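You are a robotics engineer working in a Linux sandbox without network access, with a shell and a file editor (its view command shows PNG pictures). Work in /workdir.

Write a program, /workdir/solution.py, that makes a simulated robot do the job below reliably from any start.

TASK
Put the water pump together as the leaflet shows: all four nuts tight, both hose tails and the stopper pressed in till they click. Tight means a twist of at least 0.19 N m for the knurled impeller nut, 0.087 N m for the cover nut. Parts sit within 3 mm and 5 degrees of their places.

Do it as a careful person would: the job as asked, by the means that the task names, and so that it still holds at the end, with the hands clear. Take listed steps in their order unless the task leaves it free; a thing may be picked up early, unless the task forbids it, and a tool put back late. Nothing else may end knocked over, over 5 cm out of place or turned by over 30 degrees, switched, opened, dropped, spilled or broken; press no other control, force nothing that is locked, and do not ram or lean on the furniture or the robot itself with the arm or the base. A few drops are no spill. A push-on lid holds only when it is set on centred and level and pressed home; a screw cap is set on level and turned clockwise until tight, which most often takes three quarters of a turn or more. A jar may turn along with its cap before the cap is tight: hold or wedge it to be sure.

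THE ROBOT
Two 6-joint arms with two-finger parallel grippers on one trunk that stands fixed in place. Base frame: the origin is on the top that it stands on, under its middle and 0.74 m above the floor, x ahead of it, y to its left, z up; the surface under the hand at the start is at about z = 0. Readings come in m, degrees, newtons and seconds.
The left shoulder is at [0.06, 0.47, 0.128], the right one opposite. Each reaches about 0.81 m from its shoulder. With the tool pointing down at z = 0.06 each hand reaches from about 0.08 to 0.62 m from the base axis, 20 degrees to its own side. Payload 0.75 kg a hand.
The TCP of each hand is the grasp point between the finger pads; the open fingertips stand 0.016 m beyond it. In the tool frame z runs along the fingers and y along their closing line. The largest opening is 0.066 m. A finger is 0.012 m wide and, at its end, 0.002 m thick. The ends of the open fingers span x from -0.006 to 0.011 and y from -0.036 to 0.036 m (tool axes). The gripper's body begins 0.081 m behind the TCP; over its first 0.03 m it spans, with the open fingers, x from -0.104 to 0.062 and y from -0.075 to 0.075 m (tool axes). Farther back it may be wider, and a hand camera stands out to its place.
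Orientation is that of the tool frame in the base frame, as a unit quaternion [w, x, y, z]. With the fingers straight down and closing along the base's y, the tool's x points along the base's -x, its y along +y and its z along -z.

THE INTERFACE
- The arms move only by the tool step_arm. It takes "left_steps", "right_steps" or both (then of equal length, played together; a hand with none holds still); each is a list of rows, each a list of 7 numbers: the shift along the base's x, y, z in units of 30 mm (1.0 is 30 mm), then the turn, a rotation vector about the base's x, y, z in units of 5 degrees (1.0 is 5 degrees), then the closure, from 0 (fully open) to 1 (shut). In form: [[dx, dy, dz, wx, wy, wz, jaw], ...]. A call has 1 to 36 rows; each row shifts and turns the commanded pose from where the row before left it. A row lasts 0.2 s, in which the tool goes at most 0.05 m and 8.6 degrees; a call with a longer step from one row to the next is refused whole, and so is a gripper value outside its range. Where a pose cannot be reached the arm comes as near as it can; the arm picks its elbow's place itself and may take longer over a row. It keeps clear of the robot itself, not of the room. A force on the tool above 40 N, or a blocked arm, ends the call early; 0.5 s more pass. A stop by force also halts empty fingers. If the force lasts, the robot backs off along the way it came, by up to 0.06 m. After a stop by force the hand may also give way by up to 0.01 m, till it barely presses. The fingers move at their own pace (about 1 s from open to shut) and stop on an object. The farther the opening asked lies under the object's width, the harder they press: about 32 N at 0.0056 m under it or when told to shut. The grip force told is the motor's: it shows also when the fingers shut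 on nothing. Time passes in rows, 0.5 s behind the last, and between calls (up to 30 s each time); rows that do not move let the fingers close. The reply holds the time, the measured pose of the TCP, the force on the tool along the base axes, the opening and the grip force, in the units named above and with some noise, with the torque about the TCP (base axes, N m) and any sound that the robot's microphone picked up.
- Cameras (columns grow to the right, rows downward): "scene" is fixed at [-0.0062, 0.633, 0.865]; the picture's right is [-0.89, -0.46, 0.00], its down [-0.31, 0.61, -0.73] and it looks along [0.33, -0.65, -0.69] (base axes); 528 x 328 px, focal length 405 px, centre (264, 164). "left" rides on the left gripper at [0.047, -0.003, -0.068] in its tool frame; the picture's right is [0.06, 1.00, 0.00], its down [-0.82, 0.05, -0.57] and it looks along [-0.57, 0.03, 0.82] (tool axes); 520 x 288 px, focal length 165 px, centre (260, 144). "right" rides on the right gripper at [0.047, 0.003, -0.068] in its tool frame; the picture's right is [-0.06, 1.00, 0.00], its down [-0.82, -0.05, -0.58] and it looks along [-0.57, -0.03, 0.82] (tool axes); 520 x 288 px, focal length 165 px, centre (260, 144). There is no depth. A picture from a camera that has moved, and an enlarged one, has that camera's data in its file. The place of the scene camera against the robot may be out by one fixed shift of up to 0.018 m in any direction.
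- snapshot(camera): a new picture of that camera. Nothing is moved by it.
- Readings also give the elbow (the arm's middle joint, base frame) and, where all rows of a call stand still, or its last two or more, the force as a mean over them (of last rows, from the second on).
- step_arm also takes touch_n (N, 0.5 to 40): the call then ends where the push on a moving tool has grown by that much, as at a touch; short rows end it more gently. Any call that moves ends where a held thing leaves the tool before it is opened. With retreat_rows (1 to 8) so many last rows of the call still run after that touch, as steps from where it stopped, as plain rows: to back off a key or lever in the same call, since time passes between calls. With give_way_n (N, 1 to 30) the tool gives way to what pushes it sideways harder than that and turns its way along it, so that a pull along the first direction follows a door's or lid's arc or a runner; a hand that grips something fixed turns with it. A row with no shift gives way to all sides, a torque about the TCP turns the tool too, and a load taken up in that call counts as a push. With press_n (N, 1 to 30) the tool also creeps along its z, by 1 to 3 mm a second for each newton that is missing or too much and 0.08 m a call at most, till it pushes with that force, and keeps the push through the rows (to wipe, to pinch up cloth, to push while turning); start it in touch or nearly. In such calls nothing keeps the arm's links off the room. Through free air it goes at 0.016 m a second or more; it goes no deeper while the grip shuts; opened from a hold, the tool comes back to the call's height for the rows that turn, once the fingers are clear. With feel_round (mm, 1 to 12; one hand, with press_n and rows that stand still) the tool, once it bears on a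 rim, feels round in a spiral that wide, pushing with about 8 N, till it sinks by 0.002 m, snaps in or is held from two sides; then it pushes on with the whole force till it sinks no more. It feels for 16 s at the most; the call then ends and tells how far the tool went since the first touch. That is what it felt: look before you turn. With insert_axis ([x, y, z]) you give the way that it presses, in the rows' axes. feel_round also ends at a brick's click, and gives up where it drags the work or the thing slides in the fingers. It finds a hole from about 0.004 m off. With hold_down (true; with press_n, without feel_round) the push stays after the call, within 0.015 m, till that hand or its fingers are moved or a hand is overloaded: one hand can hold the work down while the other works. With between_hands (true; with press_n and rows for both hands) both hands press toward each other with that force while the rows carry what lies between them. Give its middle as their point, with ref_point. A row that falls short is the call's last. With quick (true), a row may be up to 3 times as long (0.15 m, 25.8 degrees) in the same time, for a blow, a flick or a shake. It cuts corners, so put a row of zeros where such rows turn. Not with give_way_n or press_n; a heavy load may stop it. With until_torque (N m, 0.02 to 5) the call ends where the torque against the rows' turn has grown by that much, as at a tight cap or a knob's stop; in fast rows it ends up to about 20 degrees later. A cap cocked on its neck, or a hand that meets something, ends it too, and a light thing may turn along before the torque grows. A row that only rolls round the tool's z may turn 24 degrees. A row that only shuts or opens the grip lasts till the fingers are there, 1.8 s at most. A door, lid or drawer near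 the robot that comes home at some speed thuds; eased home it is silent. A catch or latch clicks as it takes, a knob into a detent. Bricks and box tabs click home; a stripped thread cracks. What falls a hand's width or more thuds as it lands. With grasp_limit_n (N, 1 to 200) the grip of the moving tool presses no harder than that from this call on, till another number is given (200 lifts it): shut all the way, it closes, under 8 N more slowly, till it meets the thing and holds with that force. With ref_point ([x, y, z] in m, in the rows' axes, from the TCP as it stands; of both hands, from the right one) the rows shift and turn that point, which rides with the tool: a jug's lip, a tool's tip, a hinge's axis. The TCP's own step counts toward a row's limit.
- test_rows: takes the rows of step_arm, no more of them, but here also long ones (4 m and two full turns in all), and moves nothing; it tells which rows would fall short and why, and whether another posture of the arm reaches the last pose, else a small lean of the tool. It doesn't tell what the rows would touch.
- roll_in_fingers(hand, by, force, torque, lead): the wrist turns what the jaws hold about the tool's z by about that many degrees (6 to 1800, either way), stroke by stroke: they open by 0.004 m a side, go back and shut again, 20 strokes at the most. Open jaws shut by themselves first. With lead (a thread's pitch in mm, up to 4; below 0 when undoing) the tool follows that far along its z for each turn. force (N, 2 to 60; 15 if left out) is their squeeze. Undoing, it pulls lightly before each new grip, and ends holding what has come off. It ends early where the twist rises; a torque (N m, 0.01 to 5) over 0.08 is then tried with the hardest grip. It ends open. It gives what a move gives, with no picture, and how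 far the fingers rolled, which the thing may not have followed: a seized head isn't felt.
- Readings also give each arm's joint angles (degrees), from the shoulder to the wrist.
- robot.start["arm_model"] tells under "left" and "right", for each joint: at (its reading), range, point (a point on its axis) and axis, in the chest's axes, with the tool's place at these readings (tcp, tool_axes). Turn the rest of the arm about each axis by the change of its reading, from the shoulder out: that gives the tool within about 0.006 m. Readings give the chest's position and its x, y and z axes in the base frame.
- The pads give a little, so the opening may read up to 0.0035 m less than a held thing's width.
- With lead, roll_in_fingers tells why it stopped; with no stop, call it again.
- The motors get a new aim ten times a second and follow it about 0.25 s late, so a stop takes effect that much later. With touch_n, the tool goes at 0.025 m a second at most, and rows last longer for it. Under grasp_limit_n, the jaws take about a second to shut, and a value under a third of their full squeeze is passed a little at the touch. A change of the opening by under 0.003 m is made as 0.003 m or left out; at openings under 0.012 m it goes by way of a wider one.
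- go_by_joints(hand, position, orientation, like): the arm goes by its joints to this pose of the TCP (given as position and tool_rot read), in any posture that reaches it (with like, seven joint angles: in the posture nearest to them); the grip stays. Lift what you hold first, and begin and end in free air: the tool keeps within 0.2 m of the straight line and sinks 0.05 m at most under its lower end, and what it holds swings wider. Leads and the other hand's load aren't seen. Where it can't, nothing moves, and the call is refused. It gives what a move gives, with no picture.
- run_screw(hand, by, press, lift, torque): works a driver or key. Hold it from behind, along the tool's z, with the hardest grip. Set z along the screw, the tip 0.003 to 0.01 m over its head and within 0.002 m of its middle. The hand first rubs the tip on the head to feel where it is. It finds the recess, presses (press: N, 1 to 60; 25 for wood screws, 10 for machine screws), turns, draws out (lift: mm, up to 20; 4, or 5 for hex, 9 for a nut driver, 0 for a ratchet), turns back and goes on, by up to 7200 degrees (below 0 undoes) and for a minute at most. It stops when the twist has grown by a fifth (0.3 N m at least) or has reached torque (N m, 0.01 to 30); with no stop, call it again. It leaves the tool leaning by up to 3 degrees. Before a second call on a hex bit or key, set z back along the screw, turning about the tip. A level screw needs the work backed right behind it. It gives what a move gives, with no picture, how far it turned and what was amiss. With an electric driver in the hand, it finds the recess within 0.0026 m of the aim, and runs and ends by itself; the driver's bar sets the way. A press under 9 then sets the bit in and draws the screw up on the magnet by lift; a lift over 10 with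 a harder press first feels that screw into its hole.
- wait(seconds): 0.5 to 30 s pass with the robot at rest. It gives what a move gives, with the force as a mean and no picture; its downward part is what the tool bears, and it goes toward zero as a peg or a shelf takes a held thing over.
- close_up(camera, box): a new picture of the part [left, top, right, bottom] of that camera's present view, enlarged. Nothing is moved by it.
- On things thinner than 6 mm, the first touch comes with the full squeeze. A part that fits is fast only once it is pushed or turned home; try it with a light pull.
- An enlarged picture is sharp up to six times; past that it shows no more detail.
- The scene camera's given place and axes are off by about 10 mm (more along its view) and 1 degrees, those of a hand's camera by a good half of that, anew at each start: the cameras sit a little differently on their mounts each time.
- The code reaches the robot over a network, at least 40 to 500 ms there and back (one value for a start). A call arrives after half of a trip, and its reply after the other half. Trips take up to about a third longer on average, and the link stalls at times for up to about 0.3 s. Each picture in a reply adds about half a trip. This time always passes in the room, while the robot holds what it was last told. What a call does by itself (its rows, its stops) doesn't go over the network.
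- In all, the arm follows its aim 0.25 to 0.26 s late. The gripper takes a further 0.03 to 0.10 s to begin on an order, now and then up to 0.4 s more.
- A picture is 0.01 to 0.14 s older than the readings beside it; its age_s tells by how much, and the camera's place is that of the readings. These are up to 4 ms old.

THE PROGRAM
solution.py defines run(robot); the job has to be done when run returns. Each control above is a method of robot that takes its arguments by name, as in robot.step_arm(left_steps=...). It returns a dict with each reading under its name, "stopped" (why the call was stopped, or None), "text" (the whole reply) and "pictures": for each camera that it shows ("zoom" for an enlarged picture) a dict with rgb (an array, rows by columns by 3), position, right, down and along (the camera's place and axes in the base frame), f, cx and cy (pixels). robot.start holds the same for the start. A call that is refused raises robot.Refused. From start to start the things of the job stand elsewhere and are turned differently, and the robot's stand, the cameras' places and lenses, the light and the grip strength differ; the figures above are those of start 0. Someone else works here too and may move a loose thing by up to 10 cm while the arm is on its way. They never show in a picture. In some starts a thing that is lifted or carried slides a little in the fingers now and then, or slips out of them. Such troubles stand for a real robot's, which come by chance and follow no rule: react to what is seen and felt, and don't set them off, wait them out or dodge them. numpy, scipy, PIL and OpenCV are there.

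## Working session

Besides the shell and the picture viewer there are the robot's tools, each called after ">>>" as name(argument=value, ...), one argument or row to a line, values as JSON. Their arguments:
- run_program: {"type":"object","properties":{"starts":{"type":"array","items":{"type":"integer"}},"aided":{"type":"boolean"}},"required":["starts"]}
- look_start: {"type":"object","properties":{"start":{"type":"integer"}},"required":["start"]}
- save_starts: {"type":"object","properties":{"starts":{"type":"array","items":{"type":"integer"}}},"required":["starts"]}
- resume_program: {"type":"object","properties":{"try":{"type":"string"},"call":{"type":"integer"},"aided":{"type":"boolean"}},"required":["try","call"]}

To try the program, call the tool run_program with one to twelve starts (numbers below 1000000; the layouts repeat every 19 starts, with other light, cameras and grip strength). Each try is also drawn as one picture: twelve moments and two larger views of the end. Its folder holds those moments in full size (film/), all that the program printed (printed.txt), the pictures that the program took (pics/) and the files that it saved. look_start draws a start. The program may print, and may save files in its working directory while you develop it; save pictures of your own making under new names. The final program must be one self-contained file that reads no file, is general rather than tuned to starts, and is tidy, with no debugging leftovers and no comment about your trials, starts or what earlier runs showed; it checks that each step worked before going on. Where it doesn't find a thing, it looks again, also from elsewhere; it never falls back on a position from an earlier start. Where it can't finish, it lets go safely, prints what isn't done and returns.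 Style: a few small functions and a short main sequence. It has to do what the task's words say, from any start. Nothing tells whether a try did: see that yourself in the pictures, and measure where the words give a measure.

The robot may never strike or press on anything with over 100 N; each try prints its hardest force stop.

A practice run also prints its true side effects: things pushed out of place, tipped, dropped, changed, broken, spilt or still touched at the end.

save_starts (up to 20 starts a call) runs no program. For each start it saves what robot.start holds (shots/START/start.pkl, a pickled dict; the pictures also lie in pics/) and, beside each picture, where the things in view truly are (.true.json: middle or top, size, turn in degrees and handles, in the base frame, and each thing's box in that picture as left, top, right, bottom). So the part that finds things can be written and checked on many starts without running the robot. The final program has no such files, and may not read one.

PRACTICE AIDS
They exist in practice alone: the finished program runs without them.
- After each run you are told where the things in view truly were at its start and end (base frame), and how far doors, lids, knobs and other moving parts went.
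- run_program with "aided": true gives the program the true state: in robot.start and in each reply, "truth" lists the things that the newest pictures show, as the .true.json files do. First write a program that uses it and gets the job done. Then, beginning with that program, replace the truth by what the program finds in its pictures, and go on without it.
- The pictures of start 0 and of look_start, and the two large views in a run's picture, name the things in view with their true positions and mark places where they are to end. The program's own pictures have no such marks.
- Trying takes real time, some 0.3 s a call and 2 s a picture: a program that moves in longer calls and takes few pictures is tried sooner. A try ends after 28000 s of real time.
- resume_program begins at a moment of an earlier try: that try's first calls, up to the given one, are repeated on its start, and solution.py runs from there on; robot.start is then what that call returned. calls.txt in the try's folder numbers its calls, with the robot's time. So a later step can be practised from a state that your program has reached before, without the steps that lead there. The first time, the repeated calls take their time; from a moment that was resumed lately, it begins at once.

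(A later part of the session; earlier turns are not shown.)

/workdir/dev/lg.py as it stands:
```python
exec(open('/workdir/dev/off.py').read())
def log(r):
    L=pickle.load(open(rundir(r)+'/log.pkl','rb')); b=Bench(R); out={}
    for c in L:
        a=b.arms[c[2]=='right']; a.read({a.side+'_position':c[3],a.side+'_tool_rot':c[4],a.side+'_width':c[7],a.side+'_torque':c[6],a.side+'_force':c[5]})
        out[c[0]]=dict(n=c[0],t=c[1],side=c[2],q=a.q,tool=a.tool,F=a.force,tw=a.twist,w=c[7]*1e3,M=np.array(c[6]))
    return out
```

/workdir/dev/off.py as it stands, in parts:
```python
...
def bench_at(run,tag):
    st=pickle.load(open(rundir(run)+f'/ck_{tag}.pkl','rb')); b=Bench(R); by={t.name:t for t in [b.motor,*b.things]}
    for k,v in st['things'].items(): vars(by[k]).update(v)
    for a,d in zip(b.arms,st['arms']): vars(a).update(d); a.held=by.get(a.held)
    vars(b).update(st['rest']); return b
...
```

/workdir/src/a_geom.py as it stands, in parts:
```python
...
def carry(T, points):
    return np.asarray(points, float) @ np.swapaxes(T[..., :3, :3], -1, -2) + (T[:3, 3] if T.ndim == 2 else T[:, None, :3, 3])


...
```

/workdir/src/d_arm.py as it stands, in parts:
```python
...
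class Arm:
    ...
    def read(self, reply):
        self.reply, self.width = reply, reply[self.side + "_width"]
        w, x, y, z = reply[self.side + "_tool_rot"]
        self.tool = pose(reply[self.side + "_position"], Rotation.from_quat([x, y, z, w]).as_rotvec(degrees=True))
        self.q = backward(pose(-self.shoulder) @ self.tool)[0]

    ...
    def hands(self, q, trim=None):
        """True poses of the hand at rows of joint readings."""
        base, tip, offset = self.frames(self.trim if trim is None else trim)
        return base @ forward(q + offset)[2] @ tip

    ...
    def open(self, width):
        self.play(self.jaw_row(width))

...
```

View /tmp/v.png

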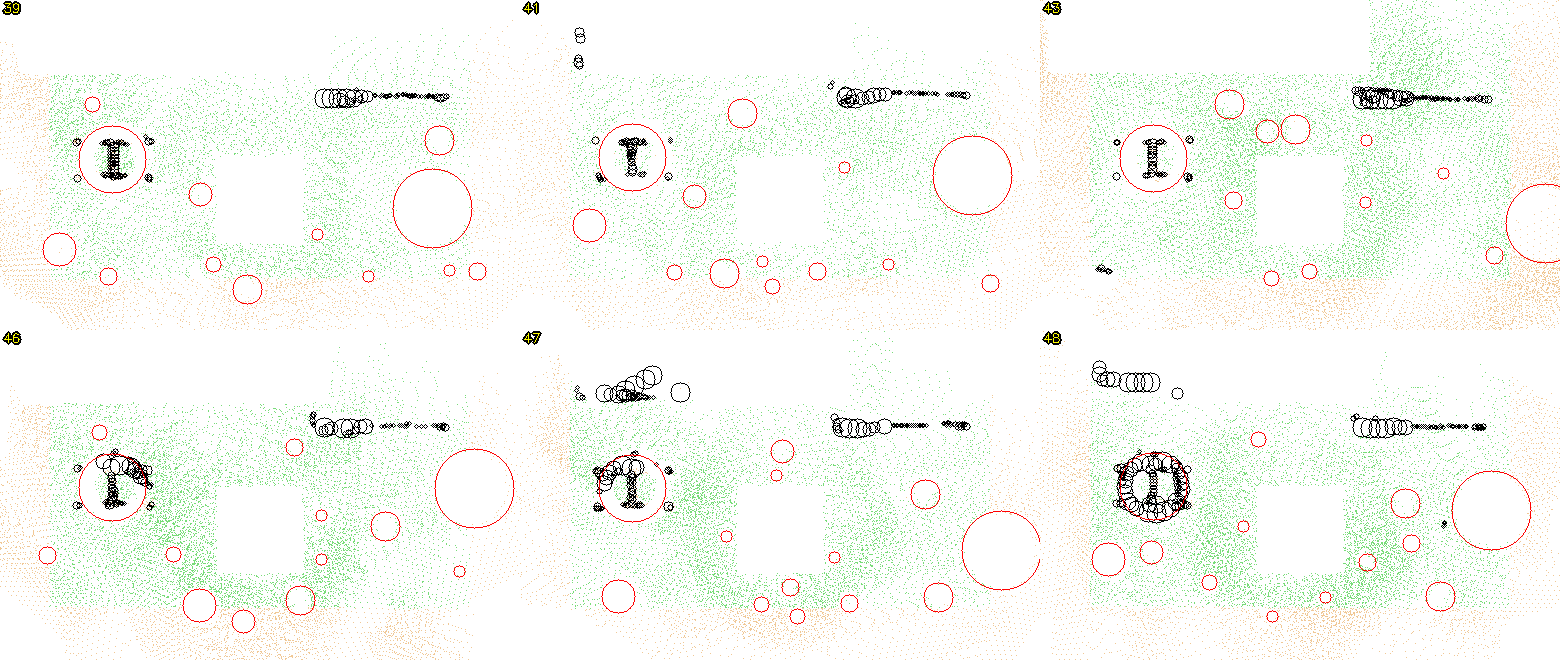

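```bash
cd /workdir && cat > /tmp/t.py <<'E'
exec(open('/workdir/dev/lg.py').read())
for r,a,b in(('39',448,469),('39',492,513),('40',680,697),('43',1005,1023),('45',908,926),('46',465,486),('47',478,496),('48',560,578)):
    L=log(r); B=bench_at(r,'3'); s=r+' '; last=None
    for n in range(a,b):
        if n in L:
            c=L[n]; P=carry(inv(B.things[3].place),B.arms[c['side']=='right'].hands(c['q'])[0][:3,3])*1e3
            if last is not None and c['q'][5]<last+2: s+='| z%.1f w%.1f: '%(P[2],c['w'])
            s+='%d '%round(c['tw']*100); last=c['q'][5]
    print(s)
L=log('47'); print([round(L[n+1]['t']-L[n]['t'],1) for n in range(740,758)],[round(L[n+1]['t']-L[n]['t'],1) for n in range(440,450)])
E
python3 /tmp/t.py; W=150 dev/tr 46 625 760 | grep -E "probe|sight|plan" | cut -c1-120 | head -24
```

```text
39 -3 7 19 22 35 53 | z2.9 w24.4: -5 33 24 8 7 47 | z1.9 w23.9: 4 40 6 17 28 -19 1 25 -5 
39 -4 33 23 10 -4 49 | z0.5 w24.2: 3 39 24 14 -2 39 54 | z1.3 w23.9: 7 41 24 16 3 25 47 | z2.1 w30.7: -1 
40 29 | z2.8 w24.8: -2 15 8 38 56 | z2.4 w24.8: -10 27 12 0 50 | z2.4 w24.8: -7 27 19 -3 52 | z2.3 w31.0: 1 
43 5 5 | z-0.3 w24.3: -7 3 3 3 7 11 24 30 45 | z-1.6 w23.6: -9 26 47 | z-1.4 w23.4: -34 26 44 6 
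45 4 7 | z7.3 w24.2: -3 6 6 11 13 22 30 28 44 | z7.1 w23.7: -12 20 49 | z6.0 w23.7: -15 19 50 2 
46 10 11 17 17 -1 | z4.0 w25.0: -10 24 7 8 36 54 | z3.0 w24.2: 1 38 24 15 -5 40 49 | z4.8 w23.5: 16 47 3 
47 17 15 -6 | z1.9 w24.8: 0 24 13 -6 38 53 | z1.9 w24.1: -8 42 31 14 -2 46 | z1.6 w24.0: 0 43 3 
48 7 | z2.0 w23.2: -3 9 26 30 48 | z1.7 w24.8: -3 19 6 7 44 | z1.9 w24.8: -7 25 15 5 41 51 | z1.3 w30.8: -3 
[3.2, 3.1, 3.5, 3.2, 3.5, 3.5, 3.5, 3.6, 2.8, 1.1, 1.2, 1.2, 1.1, 1.2, 1.2, 2.5, 1.2, 1.1] [4.2, 3.8, 3.6, 3.8, 2.6, 1.2, 1.1, 1.2, 1.2, 1.2]
 625 plan cover 0 right lean 28/30 tip [2 0 56.5] open 74
 628 sight r cover 24 0.87 [0.3 -0.2 0.1 -0.1 0.2] true[-2 7 -1] tilt 12/11
 630 sight r cover 24 0.84 [0.3 0 0.1 0 -0.1] true[-3 7 -1] tilt 12/11
 635 sight r cover 24 0.87 [0 0.2 -0.1 0 0] true[-2 7 -1] tilt 12/11
 637 sight r motor 24 0.86 [-0.3 -0.1 0 0 0] 
 640 sight r cover 24 0.84 [0.1 0 0 0 -0.1] true[-7 5 -1] tilt 1/1
 649 probe r cover [0 0 0] False [-1.1 -0.1 -2 -0.8 0.4] F[-3.9 -14.4 -11.6]
 663 probe r cover [-0.1 0 0] False [-1.1 0.5 0.9 -0.3 0] F[-0.9 -4 -5.3]
 676 probe r cover [0 0.1 0] False [-0.4 0.1 0 -0.8 0.1] F[-2.1 -11.5 -7.6]
 689 probe r cover [0.1 0 0] False [0.2 -0.1 0.2 -0.4 -0.1] F[-0.9 -2.4 -2.7]
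 697 probe r cover [0.4 -0.1 0] False [0 -1.5 -1.9 -0.8 0.1] F[-3.7 -12.9 -9.5]
 700 sight r motor 24 0.88 [-1 0.2 0.2 0 0] 
 703 sight r cover 24 0.85 [0 0 0 0 -0] true[-7 6 0] tilt 1/1
 715 probe r cover [-0.2 -0.5 0] False [0.6 -1.4 0.9 -0.6 -0.1] F[-1.1 -3.7 -3.7]
 727 probe r cover [-0.6 0.9 0] False [-0.9 0.9 2.2 -0.1 0] F[1.1 4.4 -0.6]
 736 probe r cover [-0.6 -0.3 0] False [-0.6 -1 -1 -0.6 0.2] F[-2.2 -8 -7.4]
 756 probe r cover [0.3 0.5 0] False [0.4 0 -0.6 -0.5 0.3] F[-1.3 -0.8 -0.9]
```

```bash
cd /workdir && wc -l src/*.py dev/harness.py && cat src/a_geom.py src/b_fit.py
```

```text
  130 src/a_geom.py
  248 src/b_fit.py
  142 src/c_parts.py
  222 src/d_arm.py
   96 src/e_plan.py
  341 src/f_look.py
  330 src/g_handle.py
   52 src/h_main.py
  129 dev/harness.py
 1690 total
"""Assembles the water pump as its leaflet shows, with two soft arms and their hand cameras."""
from collections import namedtuple
from contextlib import suppress
from functools import cached_property
from itertools import product

import cv2
import numpy as np
from numpy.lib.stride_tricks import sliding_window_view
from numpy.linalg import inv, norm
from scipy.optimize import least_squares, linear_sum_assignment
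from scipy.spatial.distance import cdist
from scipy.spatial.transform import Rotation

MM = 1e-3
UP = np.array([0.0, 0.0, 1.0])
RNG = np.random.default_rng(0)


class Failed(Exception):
    """A step did not work, and may be tried again."""


class GiveUp(Exception):
    """It is of no use, or not safe, to go on."""


# ---------------------------------------------------------------- poses

def pose(at=(0, 0, 0), turn=(0, 0, 0)):
    """4 x 4 pose(s) from a place and a rotation vector in degrees."""
    at, turn = np.broadcast_arrays(np.asarray(at, float), np.asarray(turn, float))
    T = np.zeros(at.shape[:-1] + (4, 4))
    T[..., :3, :3] = Rotation.from_rotvec(turn.reshape(-1, 3), degrees=True).as_matrix().reshape(at.shape + (3,))
    T[..., :3, 3], T[..., 3, 3] = at, 1
    return T


def spin(degrees):
    return pose(turn=np.multiply.outer(degrees, UP))


def rise(height):
    return pose(np.multiply.outer(height, UP))


def carry(T, points):
    return np.asarray(points, float) @ np.swapaxes(T[..., :3, :3], -1, -2) + (T[:3, 3] if T.ndim == 2 else T[:, None, :3, 3])


def gap(A, B):
    """Shift (mm) and turn (degrees) that lead from pose A to pose B, along the base axes."""
    turn = Rotation.from_matrix(B[..., :3, :3] @ np.swapaxes(A[..., :3, :3], -1, -2)).as_rotvec(degrees=True)
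    return np.concatenate([(B - A)[..., :3, 3] / MM, turn], -1)


def nudge(T, step):
    """The inverse of gap: T shifted, and turned about its own origin."""
    step = np.asarray(step, float)
    out = pose(turn=step[..., 3:]) @ T
    out[..., :3, 3] = T[..., :3, 3] + step[..., :3] * MM
    return out


def aligned(T, axis=UP):
    """T turned the shortest way, about its own origin, till its z lies along the axis."""
    normal = np.cross(T[:3, 2], axis)
    return nudge(T, np.r_[0, 0, 0, normal / (norm(normal) + 1e-12) * angle(T[:3, 2], axis)])


def doubt(shift, height, tilt, turn):
    return np.array([shift, shift, height, tilt, tilt, turn], float)


def angle(a, b):
    return np.degrees(np.arctan2(norm(np.cross(a, b), axis=-1), np.sum(a * np.asarray(b), -1)))


def bearing(v):
    return np.degrees(np.arctan2(v[1], v[0]))


def ray(degrees):
    return np.stack([np.cos(np.radians(degrees)), np.sin(np.radians(degrees)), 0 * np.asarray(degrees)], -1)


# ---------------------------------------------------------------- arm kinematics

UPPER_ARM, FOREARM, HAND = 0.3059, 0.3000, 0.1997
WRIST_TO_TOOL = np.array([[0, 0, 1], [0, 1, 0], [-1, 0, 0.0]])
JOINT_LOW = np.array([-165, -85, 15, -165, 8, -170])
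JOINT_HIGH = np.array([165, 78, 160, 165, 122, 170])


def forward(q):
    """Elbow, wrist and tool pose, from the shoulder, for rows of six joint angles."""
    q = np.atleast_2d(q)
    upper = Rotation.from_euler("ZY", q[:, :2], degrees=True)
    fore = Rotation.from_euler("ZY", np.c_[q[:, 0], q[:, 1] + q[:, 2] - 90], degrees=True)
    elbow = upper.apply([0, 0, UPPER_ARM])
    wrist = elbow + fore.apply([FOREARM, 0, 0])
    T = np.tile(np.eye(4), (len(q), 1, 1))
    T[:, :3, :3] = (fore * Rotation.from_euler("XYX", q[:, 3:], degrees=True)).as_matrix() @ WRIST_TO_TOOL
    T[:, :3, 3] = wrist + HAND * T[:, :3, 2]
    return elbow, wrist, T


def backward(T):
    """Joint angles, elbow up, for tool poses seen from the shoulder; out of reach gives a straight elbow."""
    T = T.reshape(-1, 4, 4)
    wrist = T[:, :3, 3] - HAND * T[:, :3, 2]
    d = norm(wrist, axis=1)
    pan = np.arctan2(wrist[:, 1], wrist[:, 0])
    bend = np.arccos(np.clip((d * d - UPPER_ARM ** 2 - FOREARM ** 2) / (2 * UPPER_ARM * FOREARM), -1, 1))
    lift = np.arccos(wrist[:, 2] / d) - np.arctan2(FOREARM * np.sin(bend), UPPER_ARM + FOREARM * np.cos(bend))
    fore = Rotation.from_euler("ZY", np.c_[pan, lift + bend - np.pi / 2]).as_matrix()
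    M = np.swapaxes(fore, 1, 2) @ T[:, :3, :3] @ WRIST_TO_TOOL.T
    return np.degrees(np.c_[pan, lift, bend, np.arctan2(M[:, 1, 0], -M[:, 2, 0]),
                            np.arccos(np.clip(M[:, 0, 0], -1, 1)), np.arctan2(M[:, 0, 1], M[:, 0, 2])])


def joint_room(q):
    """Degrees left to the nearest joint limit."""
    return np.minimum(q - JOINT_LOW, JOINT_HIGH - q).min(-1)


def leaning(heading, lean, roll=0):
    """Tool pointing down, its fingertips swung toward the heading, the camera on the near side if roll is 0."""
    return spin(heading) @ pose(turn=np.multiply.outer(180 - np.asarray(lean), [0, 1, 0])) @ spin(roll)


# ---------------------------------------------------------------- shapes and their fit to pictures

# A tint is (greenness, warmth). A paint tells how well each tint agrees with it; bare metal mirrors the ground.
TINTS = {"board": (0.17, 0.04), "wood": (0.05, 0.27), "grey": (0, 0.04), "blue": (0, -0.28), "red": (-0.28, 0.5),
         "orange": (0.05, 0.62), "brass": (0.25, 0.52), "yellow": (0.48, 0.68)}
BOARD, WOOD, GREY, BLUE, RED = range(5)
PAINTS = {"metal": (0.6, 0.6, 1, 0.2, 0, 0, 0, 0), "black": (0.2, 0.4, 1, 0.1, 0, 0, 0, 0), "white": (0, 0, 1, 0, 0, 0, 0, 0),
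          "blue": (0, 0, 0.3, 1, 0, 0, 0, 0), "red": (0, 0, 0, 0, 1, 0.3, 0, 0), "orange": (0, 0.2, 0, 0, 0.5, 1, 0.6, 0.2),
          "brass": (0.1, 0.4, 0.1, 0, 0, 0.7, 1, 0.8), "yellow": (0, 0, 0, 0, 0, 0.1, 0.7, 1), "any": (0.8,) * 8}


class Shape:
    """A solid made of turned bodies. A body is (x, y, sides, profile); sides is 0 for a round one.

    A profile runs from below outward, up and inward. Each corner reads "radius height paint" (mm; the paint is
    that of the next face), with a "~" behind it where no clear edge shows."""

    def __init__(self, *bodies, lines=()):
        faces, self.paint, self.blocks, edges = [], [], [], [self.line(*line) for line in lines]
        for x, y, sides, text in bodies:
            profile = [entry.split() for entry in text.split(",")]
            corner = np.array([entry[:2] for entry in profile], float)
            out = np.diff(corner, axis=0)[:, ::-1] * [1, -1]
            out /= norm(out, axis=1, keepdims=True)
            for i, (r, z) in enumerate(corner):
                if i < len(out):
                    faces.append([x, y, r, z, *corner[i + 1], sides])
                    self.paint.append(profile[i][2])
                    if corner[i + 1, 1] > z + 1:
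                        widest = max(r, corner[i + 1, 0]) * (1.1 if sides else 1)
                        self.blocks.append(np.array([x, y, corner[:, 0].min() or -99, widest, z, corner[i + 1, 1]]) * MM)
                if r > 0 and profile[i][-1] != "~":
                    edges.append(self.rim(np.array([x, y, z]), r, sides, out[max(i - 1, 0)], out[min(i, len(out) - 1)]))
                if sides and i < len(out) and out[i, 0] > 0.99:
                    half = 180 / sides
                    for a in np.arange(half, 360, 2 * half):
                        foot = [x, y, z] + ray(a) * r / np.cos(np.radians(half))
                        edges.append(self.line(foot, foot + (corner[i + 1, 1] - z) * UP, ray(a - half), ray(a + half)))
        self.faces = np.array(faces, float).reshape(-1, 7) * MM
        self.fixed, sides = np.concatenate(edges, 1), max([body[2] for body in bodies], default=0)
        self.rolls = np.arange(0, 360 / sides, 15) if sides else [0]
        self.middle = (self.fixed[0].min(0) + self.fixed[0].max(0)) / 2
        self.radius = norm(self.fixed[0] - self.middle, axis=1).max()

    @staticmethod
    def line(a, b, left=(1, 0, 0), right=(-1, 0, 0)):
        """Samples of a straight edge: place, direction and the normals of the two faces that meet there."""
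        a, b = np.array(a, float), np.array(b, float)
        places = np.linspace(a, b, int(norm(b - a) / 1.2) + 3)[1:-1] * MM
        return np.array(np.broadcast_arrays(places, (b - a) / norm(b - a), left, right))

    @staticmethod
    def rim(centre, r, sides, before, after):
        count = 24 * int(np.clip(r / 4, 1 + (r > 4), 5))
        around = (np.arange(count) + 0.5) * 360 / count
        facing = np.round(around / 360 * sides) * 360 / sides if sides else around
        places = centre + ray(around) * r / np.cos(np.radians(around - facing))[:, None]
        return np.array([places * MM, ray(facing + 90), *[ray(facing) * n[0] + UP * n[1] for n in (before, after)]])

    def edges(self, eye):
        """Samples of the sharp edges, and of the outlines of round walls as seen from the eye."""
        f = self.faces
        x, y, r0, z0, r1, z1 = f[(f[:, 5] - f[:, 3] > 2.5 * MM) & (f[:, 6] == 0), :6].T[:, :, None, None]
        slope, along = (r1 - r0) / (z1 - z0), np.linspace(0.1, 0.9, 7)
        half = np.arccos(np.clip((r0 + slope * (eye[2] - z0)) / np.hypot(eye[0] - x, eye[1] - y), -1, 1))
        around = np.arctan2(eye[1] - y, eye[0] - x) + half * np.array([[1], [-1]]) + 0 * along
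        c, s, r = np.cos(around), np.sin(around), r0 + along * (r1 - r0)
        rows = [(x + r * c, y + r * s, z0 + along * (z1 - z0)), (slope * c, slope * s, 1), (c, s, -slope), (c, s, -slope)]
        outline = np.array([np.stack(np.broadcast_arrays(*row), -1).reshape(-1, 3) for row in rows])
        return np.concatenate([self.fixed, outline], 1)

    def distance(self, points):
        """A lower bound of each point's distance from the solid; negative inside."""
        x, y, bore, wide, low, high = np.array(self.blocks).T[:, :, None]
        r, z = np.hypot(points[:, 0] - x, points[:, 1] - y), points[:, 2]
        return np.maximum(np.maximum(r - wide, bore - r), np.maximum(low - z, z - high)).min(0)

    def cast(self, origin, way):
        """For each ray, where (in units of its way) it first meets the solid, and on which face."""
        if not len(self.faces):
            return np.full(len(way), np.inf), np.zeros(len(way), int)
        x, y, r0, z0, r1, z1 = self.faces.T[:6, :, None]
        ox, oy, oz = np.broadcast_to(origin, way.shape).T
        ox, oy, (dx, dy, dz), flat = ox - x, oy - y, way.T, z0 == z1
        with np.errstate(all="ignore"):
            slope = np.where(flat, 0, (r1 - r0) / (z1 - z0))
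            r = r0 + slope * (oz - z0)
            a, b = dx * dx + dy * dy - (slope * dz) ** 2, ox * dx + oy * dy - slope * dz * r
            root = np.sqrt(b * b - a * (ox * ox + oy * oy - r * r))
            t = (z0 - oz) / dz
            r = np.hypot(ox + t * dx, oy + t * dy)
            first = np.where(flat & (t > 0) & ((r - r0) * (r - r1) <= 0), t, np.inf)
            for t in ((-b - root) / a, (-b + root) / a):
                z = oz + t * dz
                first = np.where(~flat & (t > 0) & ((z - z0) * (z - z1) <= 0) & (t < first), t, first)
        return first.min(0), first.argmin(0)


class View:
    """A picture with the pose of its camera. Screens are (shape, pose) of things that may hide others."""

    def __init__(self, picture, T, fingers=()):
        self.rgb, self.f, self.T = picture["rgb"], picture["f"], T
        self.centre = np.array([picture["cx"], picture["cy"]]) - 0.5
        self.size = np.array(self.rgb.shape[1::-1])
        self.tone = cv2.GaussianBlur(np.sqrt(self.rgb.astype(np.float32)) * 16, (0, 0), 0.8)
        self.fingers, self.screens = fingers, []

    @cached_property
    def tints(self):
        """For each pixel, the number of the nearest of the TINTS; board and table give the white balance."""
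        r, g, b = np.log(cv2.GaussianBlur(self.rgb, (0, 0), 1).astype(np.float32) + 8).transpose(2, 0, 1)
        hue, known = np.dstack([g - (r + b) / 2, (r - b) / 2]), np.array(list(TINTS.values()), np.float32)
        tints = ((hue[::4, ::4, None] - known) ** 2).sum(3).argmin(2)
        ground = tints <= WOOD
        if ground.mean() > 0.1:
            hue -= np.median((hue[::4, ::4] - known[tints])[ground], 0)
        return ((hue[:, :, None] - known) ** 2).sum(3).argmin(2)

    def grid(self, step):
        return np.stack(np.meshgrid(*[np.arange(0, n, step) + (step - 1) / 2 for n in self.size]), -1)

    def pixels(self, points):
        seen = carry(inv(self.T), points)
        return self.f * seen[..., :2] / np.maximum(seen[..., 2:], 1e-3) + self.centre

    def rays(self, pixels):
        return np.concatenate([(pixels - self.centre) / self.f, np.ones_like(pixels[..., :1])], -1) @ self.T[:3, :3].T

    def on_plane(self, pixels, height):
        way = self.rays(np.asarray(pixels, float))
        return self.T[:3, 3] + way * (height - self.T[2, 3]) / np.minimum(way[..., 2:], -1e-3)

    def shows(self, points):
        """Which points lie in the picture and behind neither a finger nor a screen."""
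        px, eye = self.pixels(points), self.T[:3, 3]
        clear = np.all((px > 3) & (px < self.size - 4), 1)
        for planes in self.fingers:
            start, end = planes[:, :3] @ eye + planes[:, 3], points @ planes[:, :3].T + planes[:, 3]
            t = start / (start - end + 1e-12)
            clear &= np.where(end < start, t, 0).max(1) >= np.where(end >= start, t, 1).min(1).clip(max=1)
        for shape, T in self.screens:
            local = carry(inv(T), points)
            clear &= shape.cast(local, carry(inv(T), eye) - local)[0] > 1
        return clear

    def outline(self, shape, T):
        """Samples of the shape's edges that show at pose T: their places, their pixels and the normals there."""
        eye = carry(inv(T), self.T[:3, 3])
        place, way, left, right = shape.edges(eye)
        sight = (eye - place) / norm(eye - place, axis=1, keepdims=True)
        keep = np.flatnonzero(np.maximum((left * sight).sum(1), (right * sight).sum(1)) > -0.01)
        lifted = (place + (left + right) * 0.15 * MM)[keep]
        keep = keep[(shape.cast(lifted, eye - lifted)[0] > 1) & self.shows(carry(T, lifted))]
        px = self.pixels(carry(T, place[keep]))
        along = self.pixels(carry(T, place[keep] + way[keep] * 1e-4)) - px
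        return place[keep], px, along[:, ::-1] * [-1, 1] / (norm(along, axis=1, keepdims=True) + 1e-12)

    def match(self, shape, T, reach):
        """Looks for the shape's edges near where pose T puts them.

        Gives the model points, the pixels found, the edges' normals in the picture and weights from 0 to 1."""
        place, px, across = self.outline(shape, T)
        if not len(place):
            return place, px, across, np.zeros(0)
        along, steps = across[:, ::-1] * [1, -1], np.arange(-reach - 2.0, reach + 3)
        line = px[:, None] + across[:, None] * steps[:, None]
        profile = sum(cv2.remap(self.tone, (line + side * along[:, None]).astype(np.float32), None, cv2.INTER_LINEAR,
                                borderMode=cv2.BORDER_REPLICATE) for side in (-1.5, 0, 1.5)) / 3
        slope = norm(profile[:, 2:] - profile[:, :-2], axis=2) / 2
        mid = slope[:, 1:-1]
        peak = (mid >= slope[:, :-2]) & (mid >= slope[:, 2:])
        j = (peak * (np.minimum(mid, 12) + 0.1 * mid) * np.exp(-(steps[2:-2] / reach) ** 2)).argmax(1)
        i = np.arange(len(j))
        a, b, c = slope[i, j], slope[i, j + 1], slope[i, j + 2]
        offset = steps[j + 2] + np.clip(0.5 * (a - c) / np.minimum(a - 2 * b + c, -1e-6), -0.5, 0.5)
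        return place, px + across * offset[:, None], across, np.clip((b - 1.5) / 5, 0, 1) * peak[i, j]


def fit(views, shape, T, spread, reaches=(14, 9, 6, 4, 3), prior=None):
    """Moves pose T till the shape's edges lie on those in the pictures; spread (mm, degrees) is its doubt.

    Gives the pose and the share of the visible edges that were found."""
    prior, stiff = T if prior is None else prior, np.diag(np.asarray(spread, float) ** -2)
    for reach in reaches:
        found = [view.match(shape, T, reach) for view in views]
        for _ in range(2):
            H, g, hits = stiff.copy(), stiff @ gap(T, prior), []
            for view, (place, px, across, weight) in zip(views, found):
                world = carry(T, place)
                seen = carry(inv(view.T), world)
                miss = ((px - view.f * seen[:, :2] / seen[:, 2:] - view.centre) * across).sum(1)
                pull = np.c_[across, -(across * seen[:, :2]).sum(1) / seen[:, 2]] * view.f / seen[:, 2:] @ view.T[:3, :3].T
                J = np.c_[pull * MM, np.radians(np.cross(world - T[:3, 3], pull))]
                w = weight / (1 + (3.5 * miss / reach) ** 2) ** 1.5 / (reach / 2) ** 2
                H, g = H + J.T @ (J * w[:, None]), g + J.T @ (w * miss)
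                hits.append(weight * np.exp(-(miss / 1.2) ** 2))
            T = nudge(T, np.linalg.solve(H, g))
    hits = np.concatenate(hits)
    return T, hits.sum() / max(len(hits), 20)


def best_fit(views, shape, T, spread, tries=8, **how):
    """The best of several fits that begin round pose T."""
    starts = [T] + [nudge(T, RNG.normal(size=6) * spread * 0.7) for _ in range(tries - 1)]
    return max((fit(views, shape, start, spread, prior=T, **how) for start in starts), key=lambda f: f[1])


def scan(view, shape, poses, reach):
    """Slides the shape's outline at each pose over the picture, by up to so many pixels.

    Gives the poses, each moved on its level to where it fits best, the best first."""
    size = view.f * shape.radius / norm(carry(poses[0], shape.middle) - view.T[:3, 3])
    scale = min(1, 24 / size)
    small = cv2.resize(view.tone, None, fx=scale, fy=scale, interpolation=cv2.INTER_AREA)
    dx, dy = (cv2.Sobel(small, cv2.CV_32F, *order) / 8 for order in ((1, 0), (0, 1)))
    whole, reach, maps = np.sqrt((dx * dx + dy * dy).sum(2)) + 1e-6, int(reach * scale) + 1, []
    for c, s, _ in ray(np.arange(8) * 22.5):
        part = norm(float(c) * dx + float(s) * dy, axis=2)
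        strength = cv2.dilate(np.clip((whole - 2) / 10, 0, 1) * (part / whole) ** 8, np.ones((2, 2)))
        maps.append(np.pad(cv2.GaussianBlur(strength, (0, 0), 0.7), reach))
    windows, results = sliding_window_view(np.array(maps), (2 * reach + 1,) * 2, (1, 2)), []
    for T in poses:
        _, px, across = view.outline(shape, T)
        step = len(px) // 150 + 1
        x, y = np.clip(np.round((px[::step] + 0.5) * scale), 0, np.array(small.shape[1::-1]) - 1).astype(int).T
        score = windows[np.round(bearing(across[::step].T) / 22.5).astype(int) % 8, y, x].sum(0) / max(len(x), 30)
        middle, shift = carry(T, shape.middle), (np.array(np.unravel_index(score.argmax(), score.shape))[::-1] - reach) / scale
        results.append((score.max(), pose(view.on_plane(view.pixels(middle) + shift, middle[2]) - middle) @ T))
    return [T for _, T in sorted(results, key=lambda result: -result[0])]


def likeness(view, shape, T, blob=None):
    """How well the colours agree with the shape's paints at pose T, and how much of the blob it covers."""
    px = view.pixels(carry(T, shape.fixed[0]))
    low, high = np.clip([px.min(0), px.max(0)], 0, view.size - 1)
    grid = np.stack(np.meshgrid(*np.linspace(low, high, 40).T), -1).reshape(-1, 2)
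    depth, face = shape.cast(carry(inv(T), view.T[:3, 3]), view.rays(grid) @ T[:3, :3])
    on = np.flatnonzero(depth < np.inf)
    on = on[view.shows(view.T[:3, 3] + view.rays(grid[on]) * depth[on, None])]
    if len(on) < 100:
        return 0, 0
    (x, y), paint = np.round(grid[on]).astype(int).T, np.array(shape.paint)[face[on]]
    agreement = np.array([PAINTS[name] for name in shape.paint])[face[on], view.tints[y, x]]
    light = view.tone[y, x].mean(1) / np.median(view.tone[::8, ::8])
    agreement *= np.where(paint == "black", np.clip(3.6 - 3 * light, 0, 1), np.where(paint == "white", np.clip(4 * light - 3, 0, 1), 1))
    return agreement.mean(), blob is None or min(1, blob[y, x].sum() * np.prod(high - low) / 39 ** 2 / blob.sum())
```

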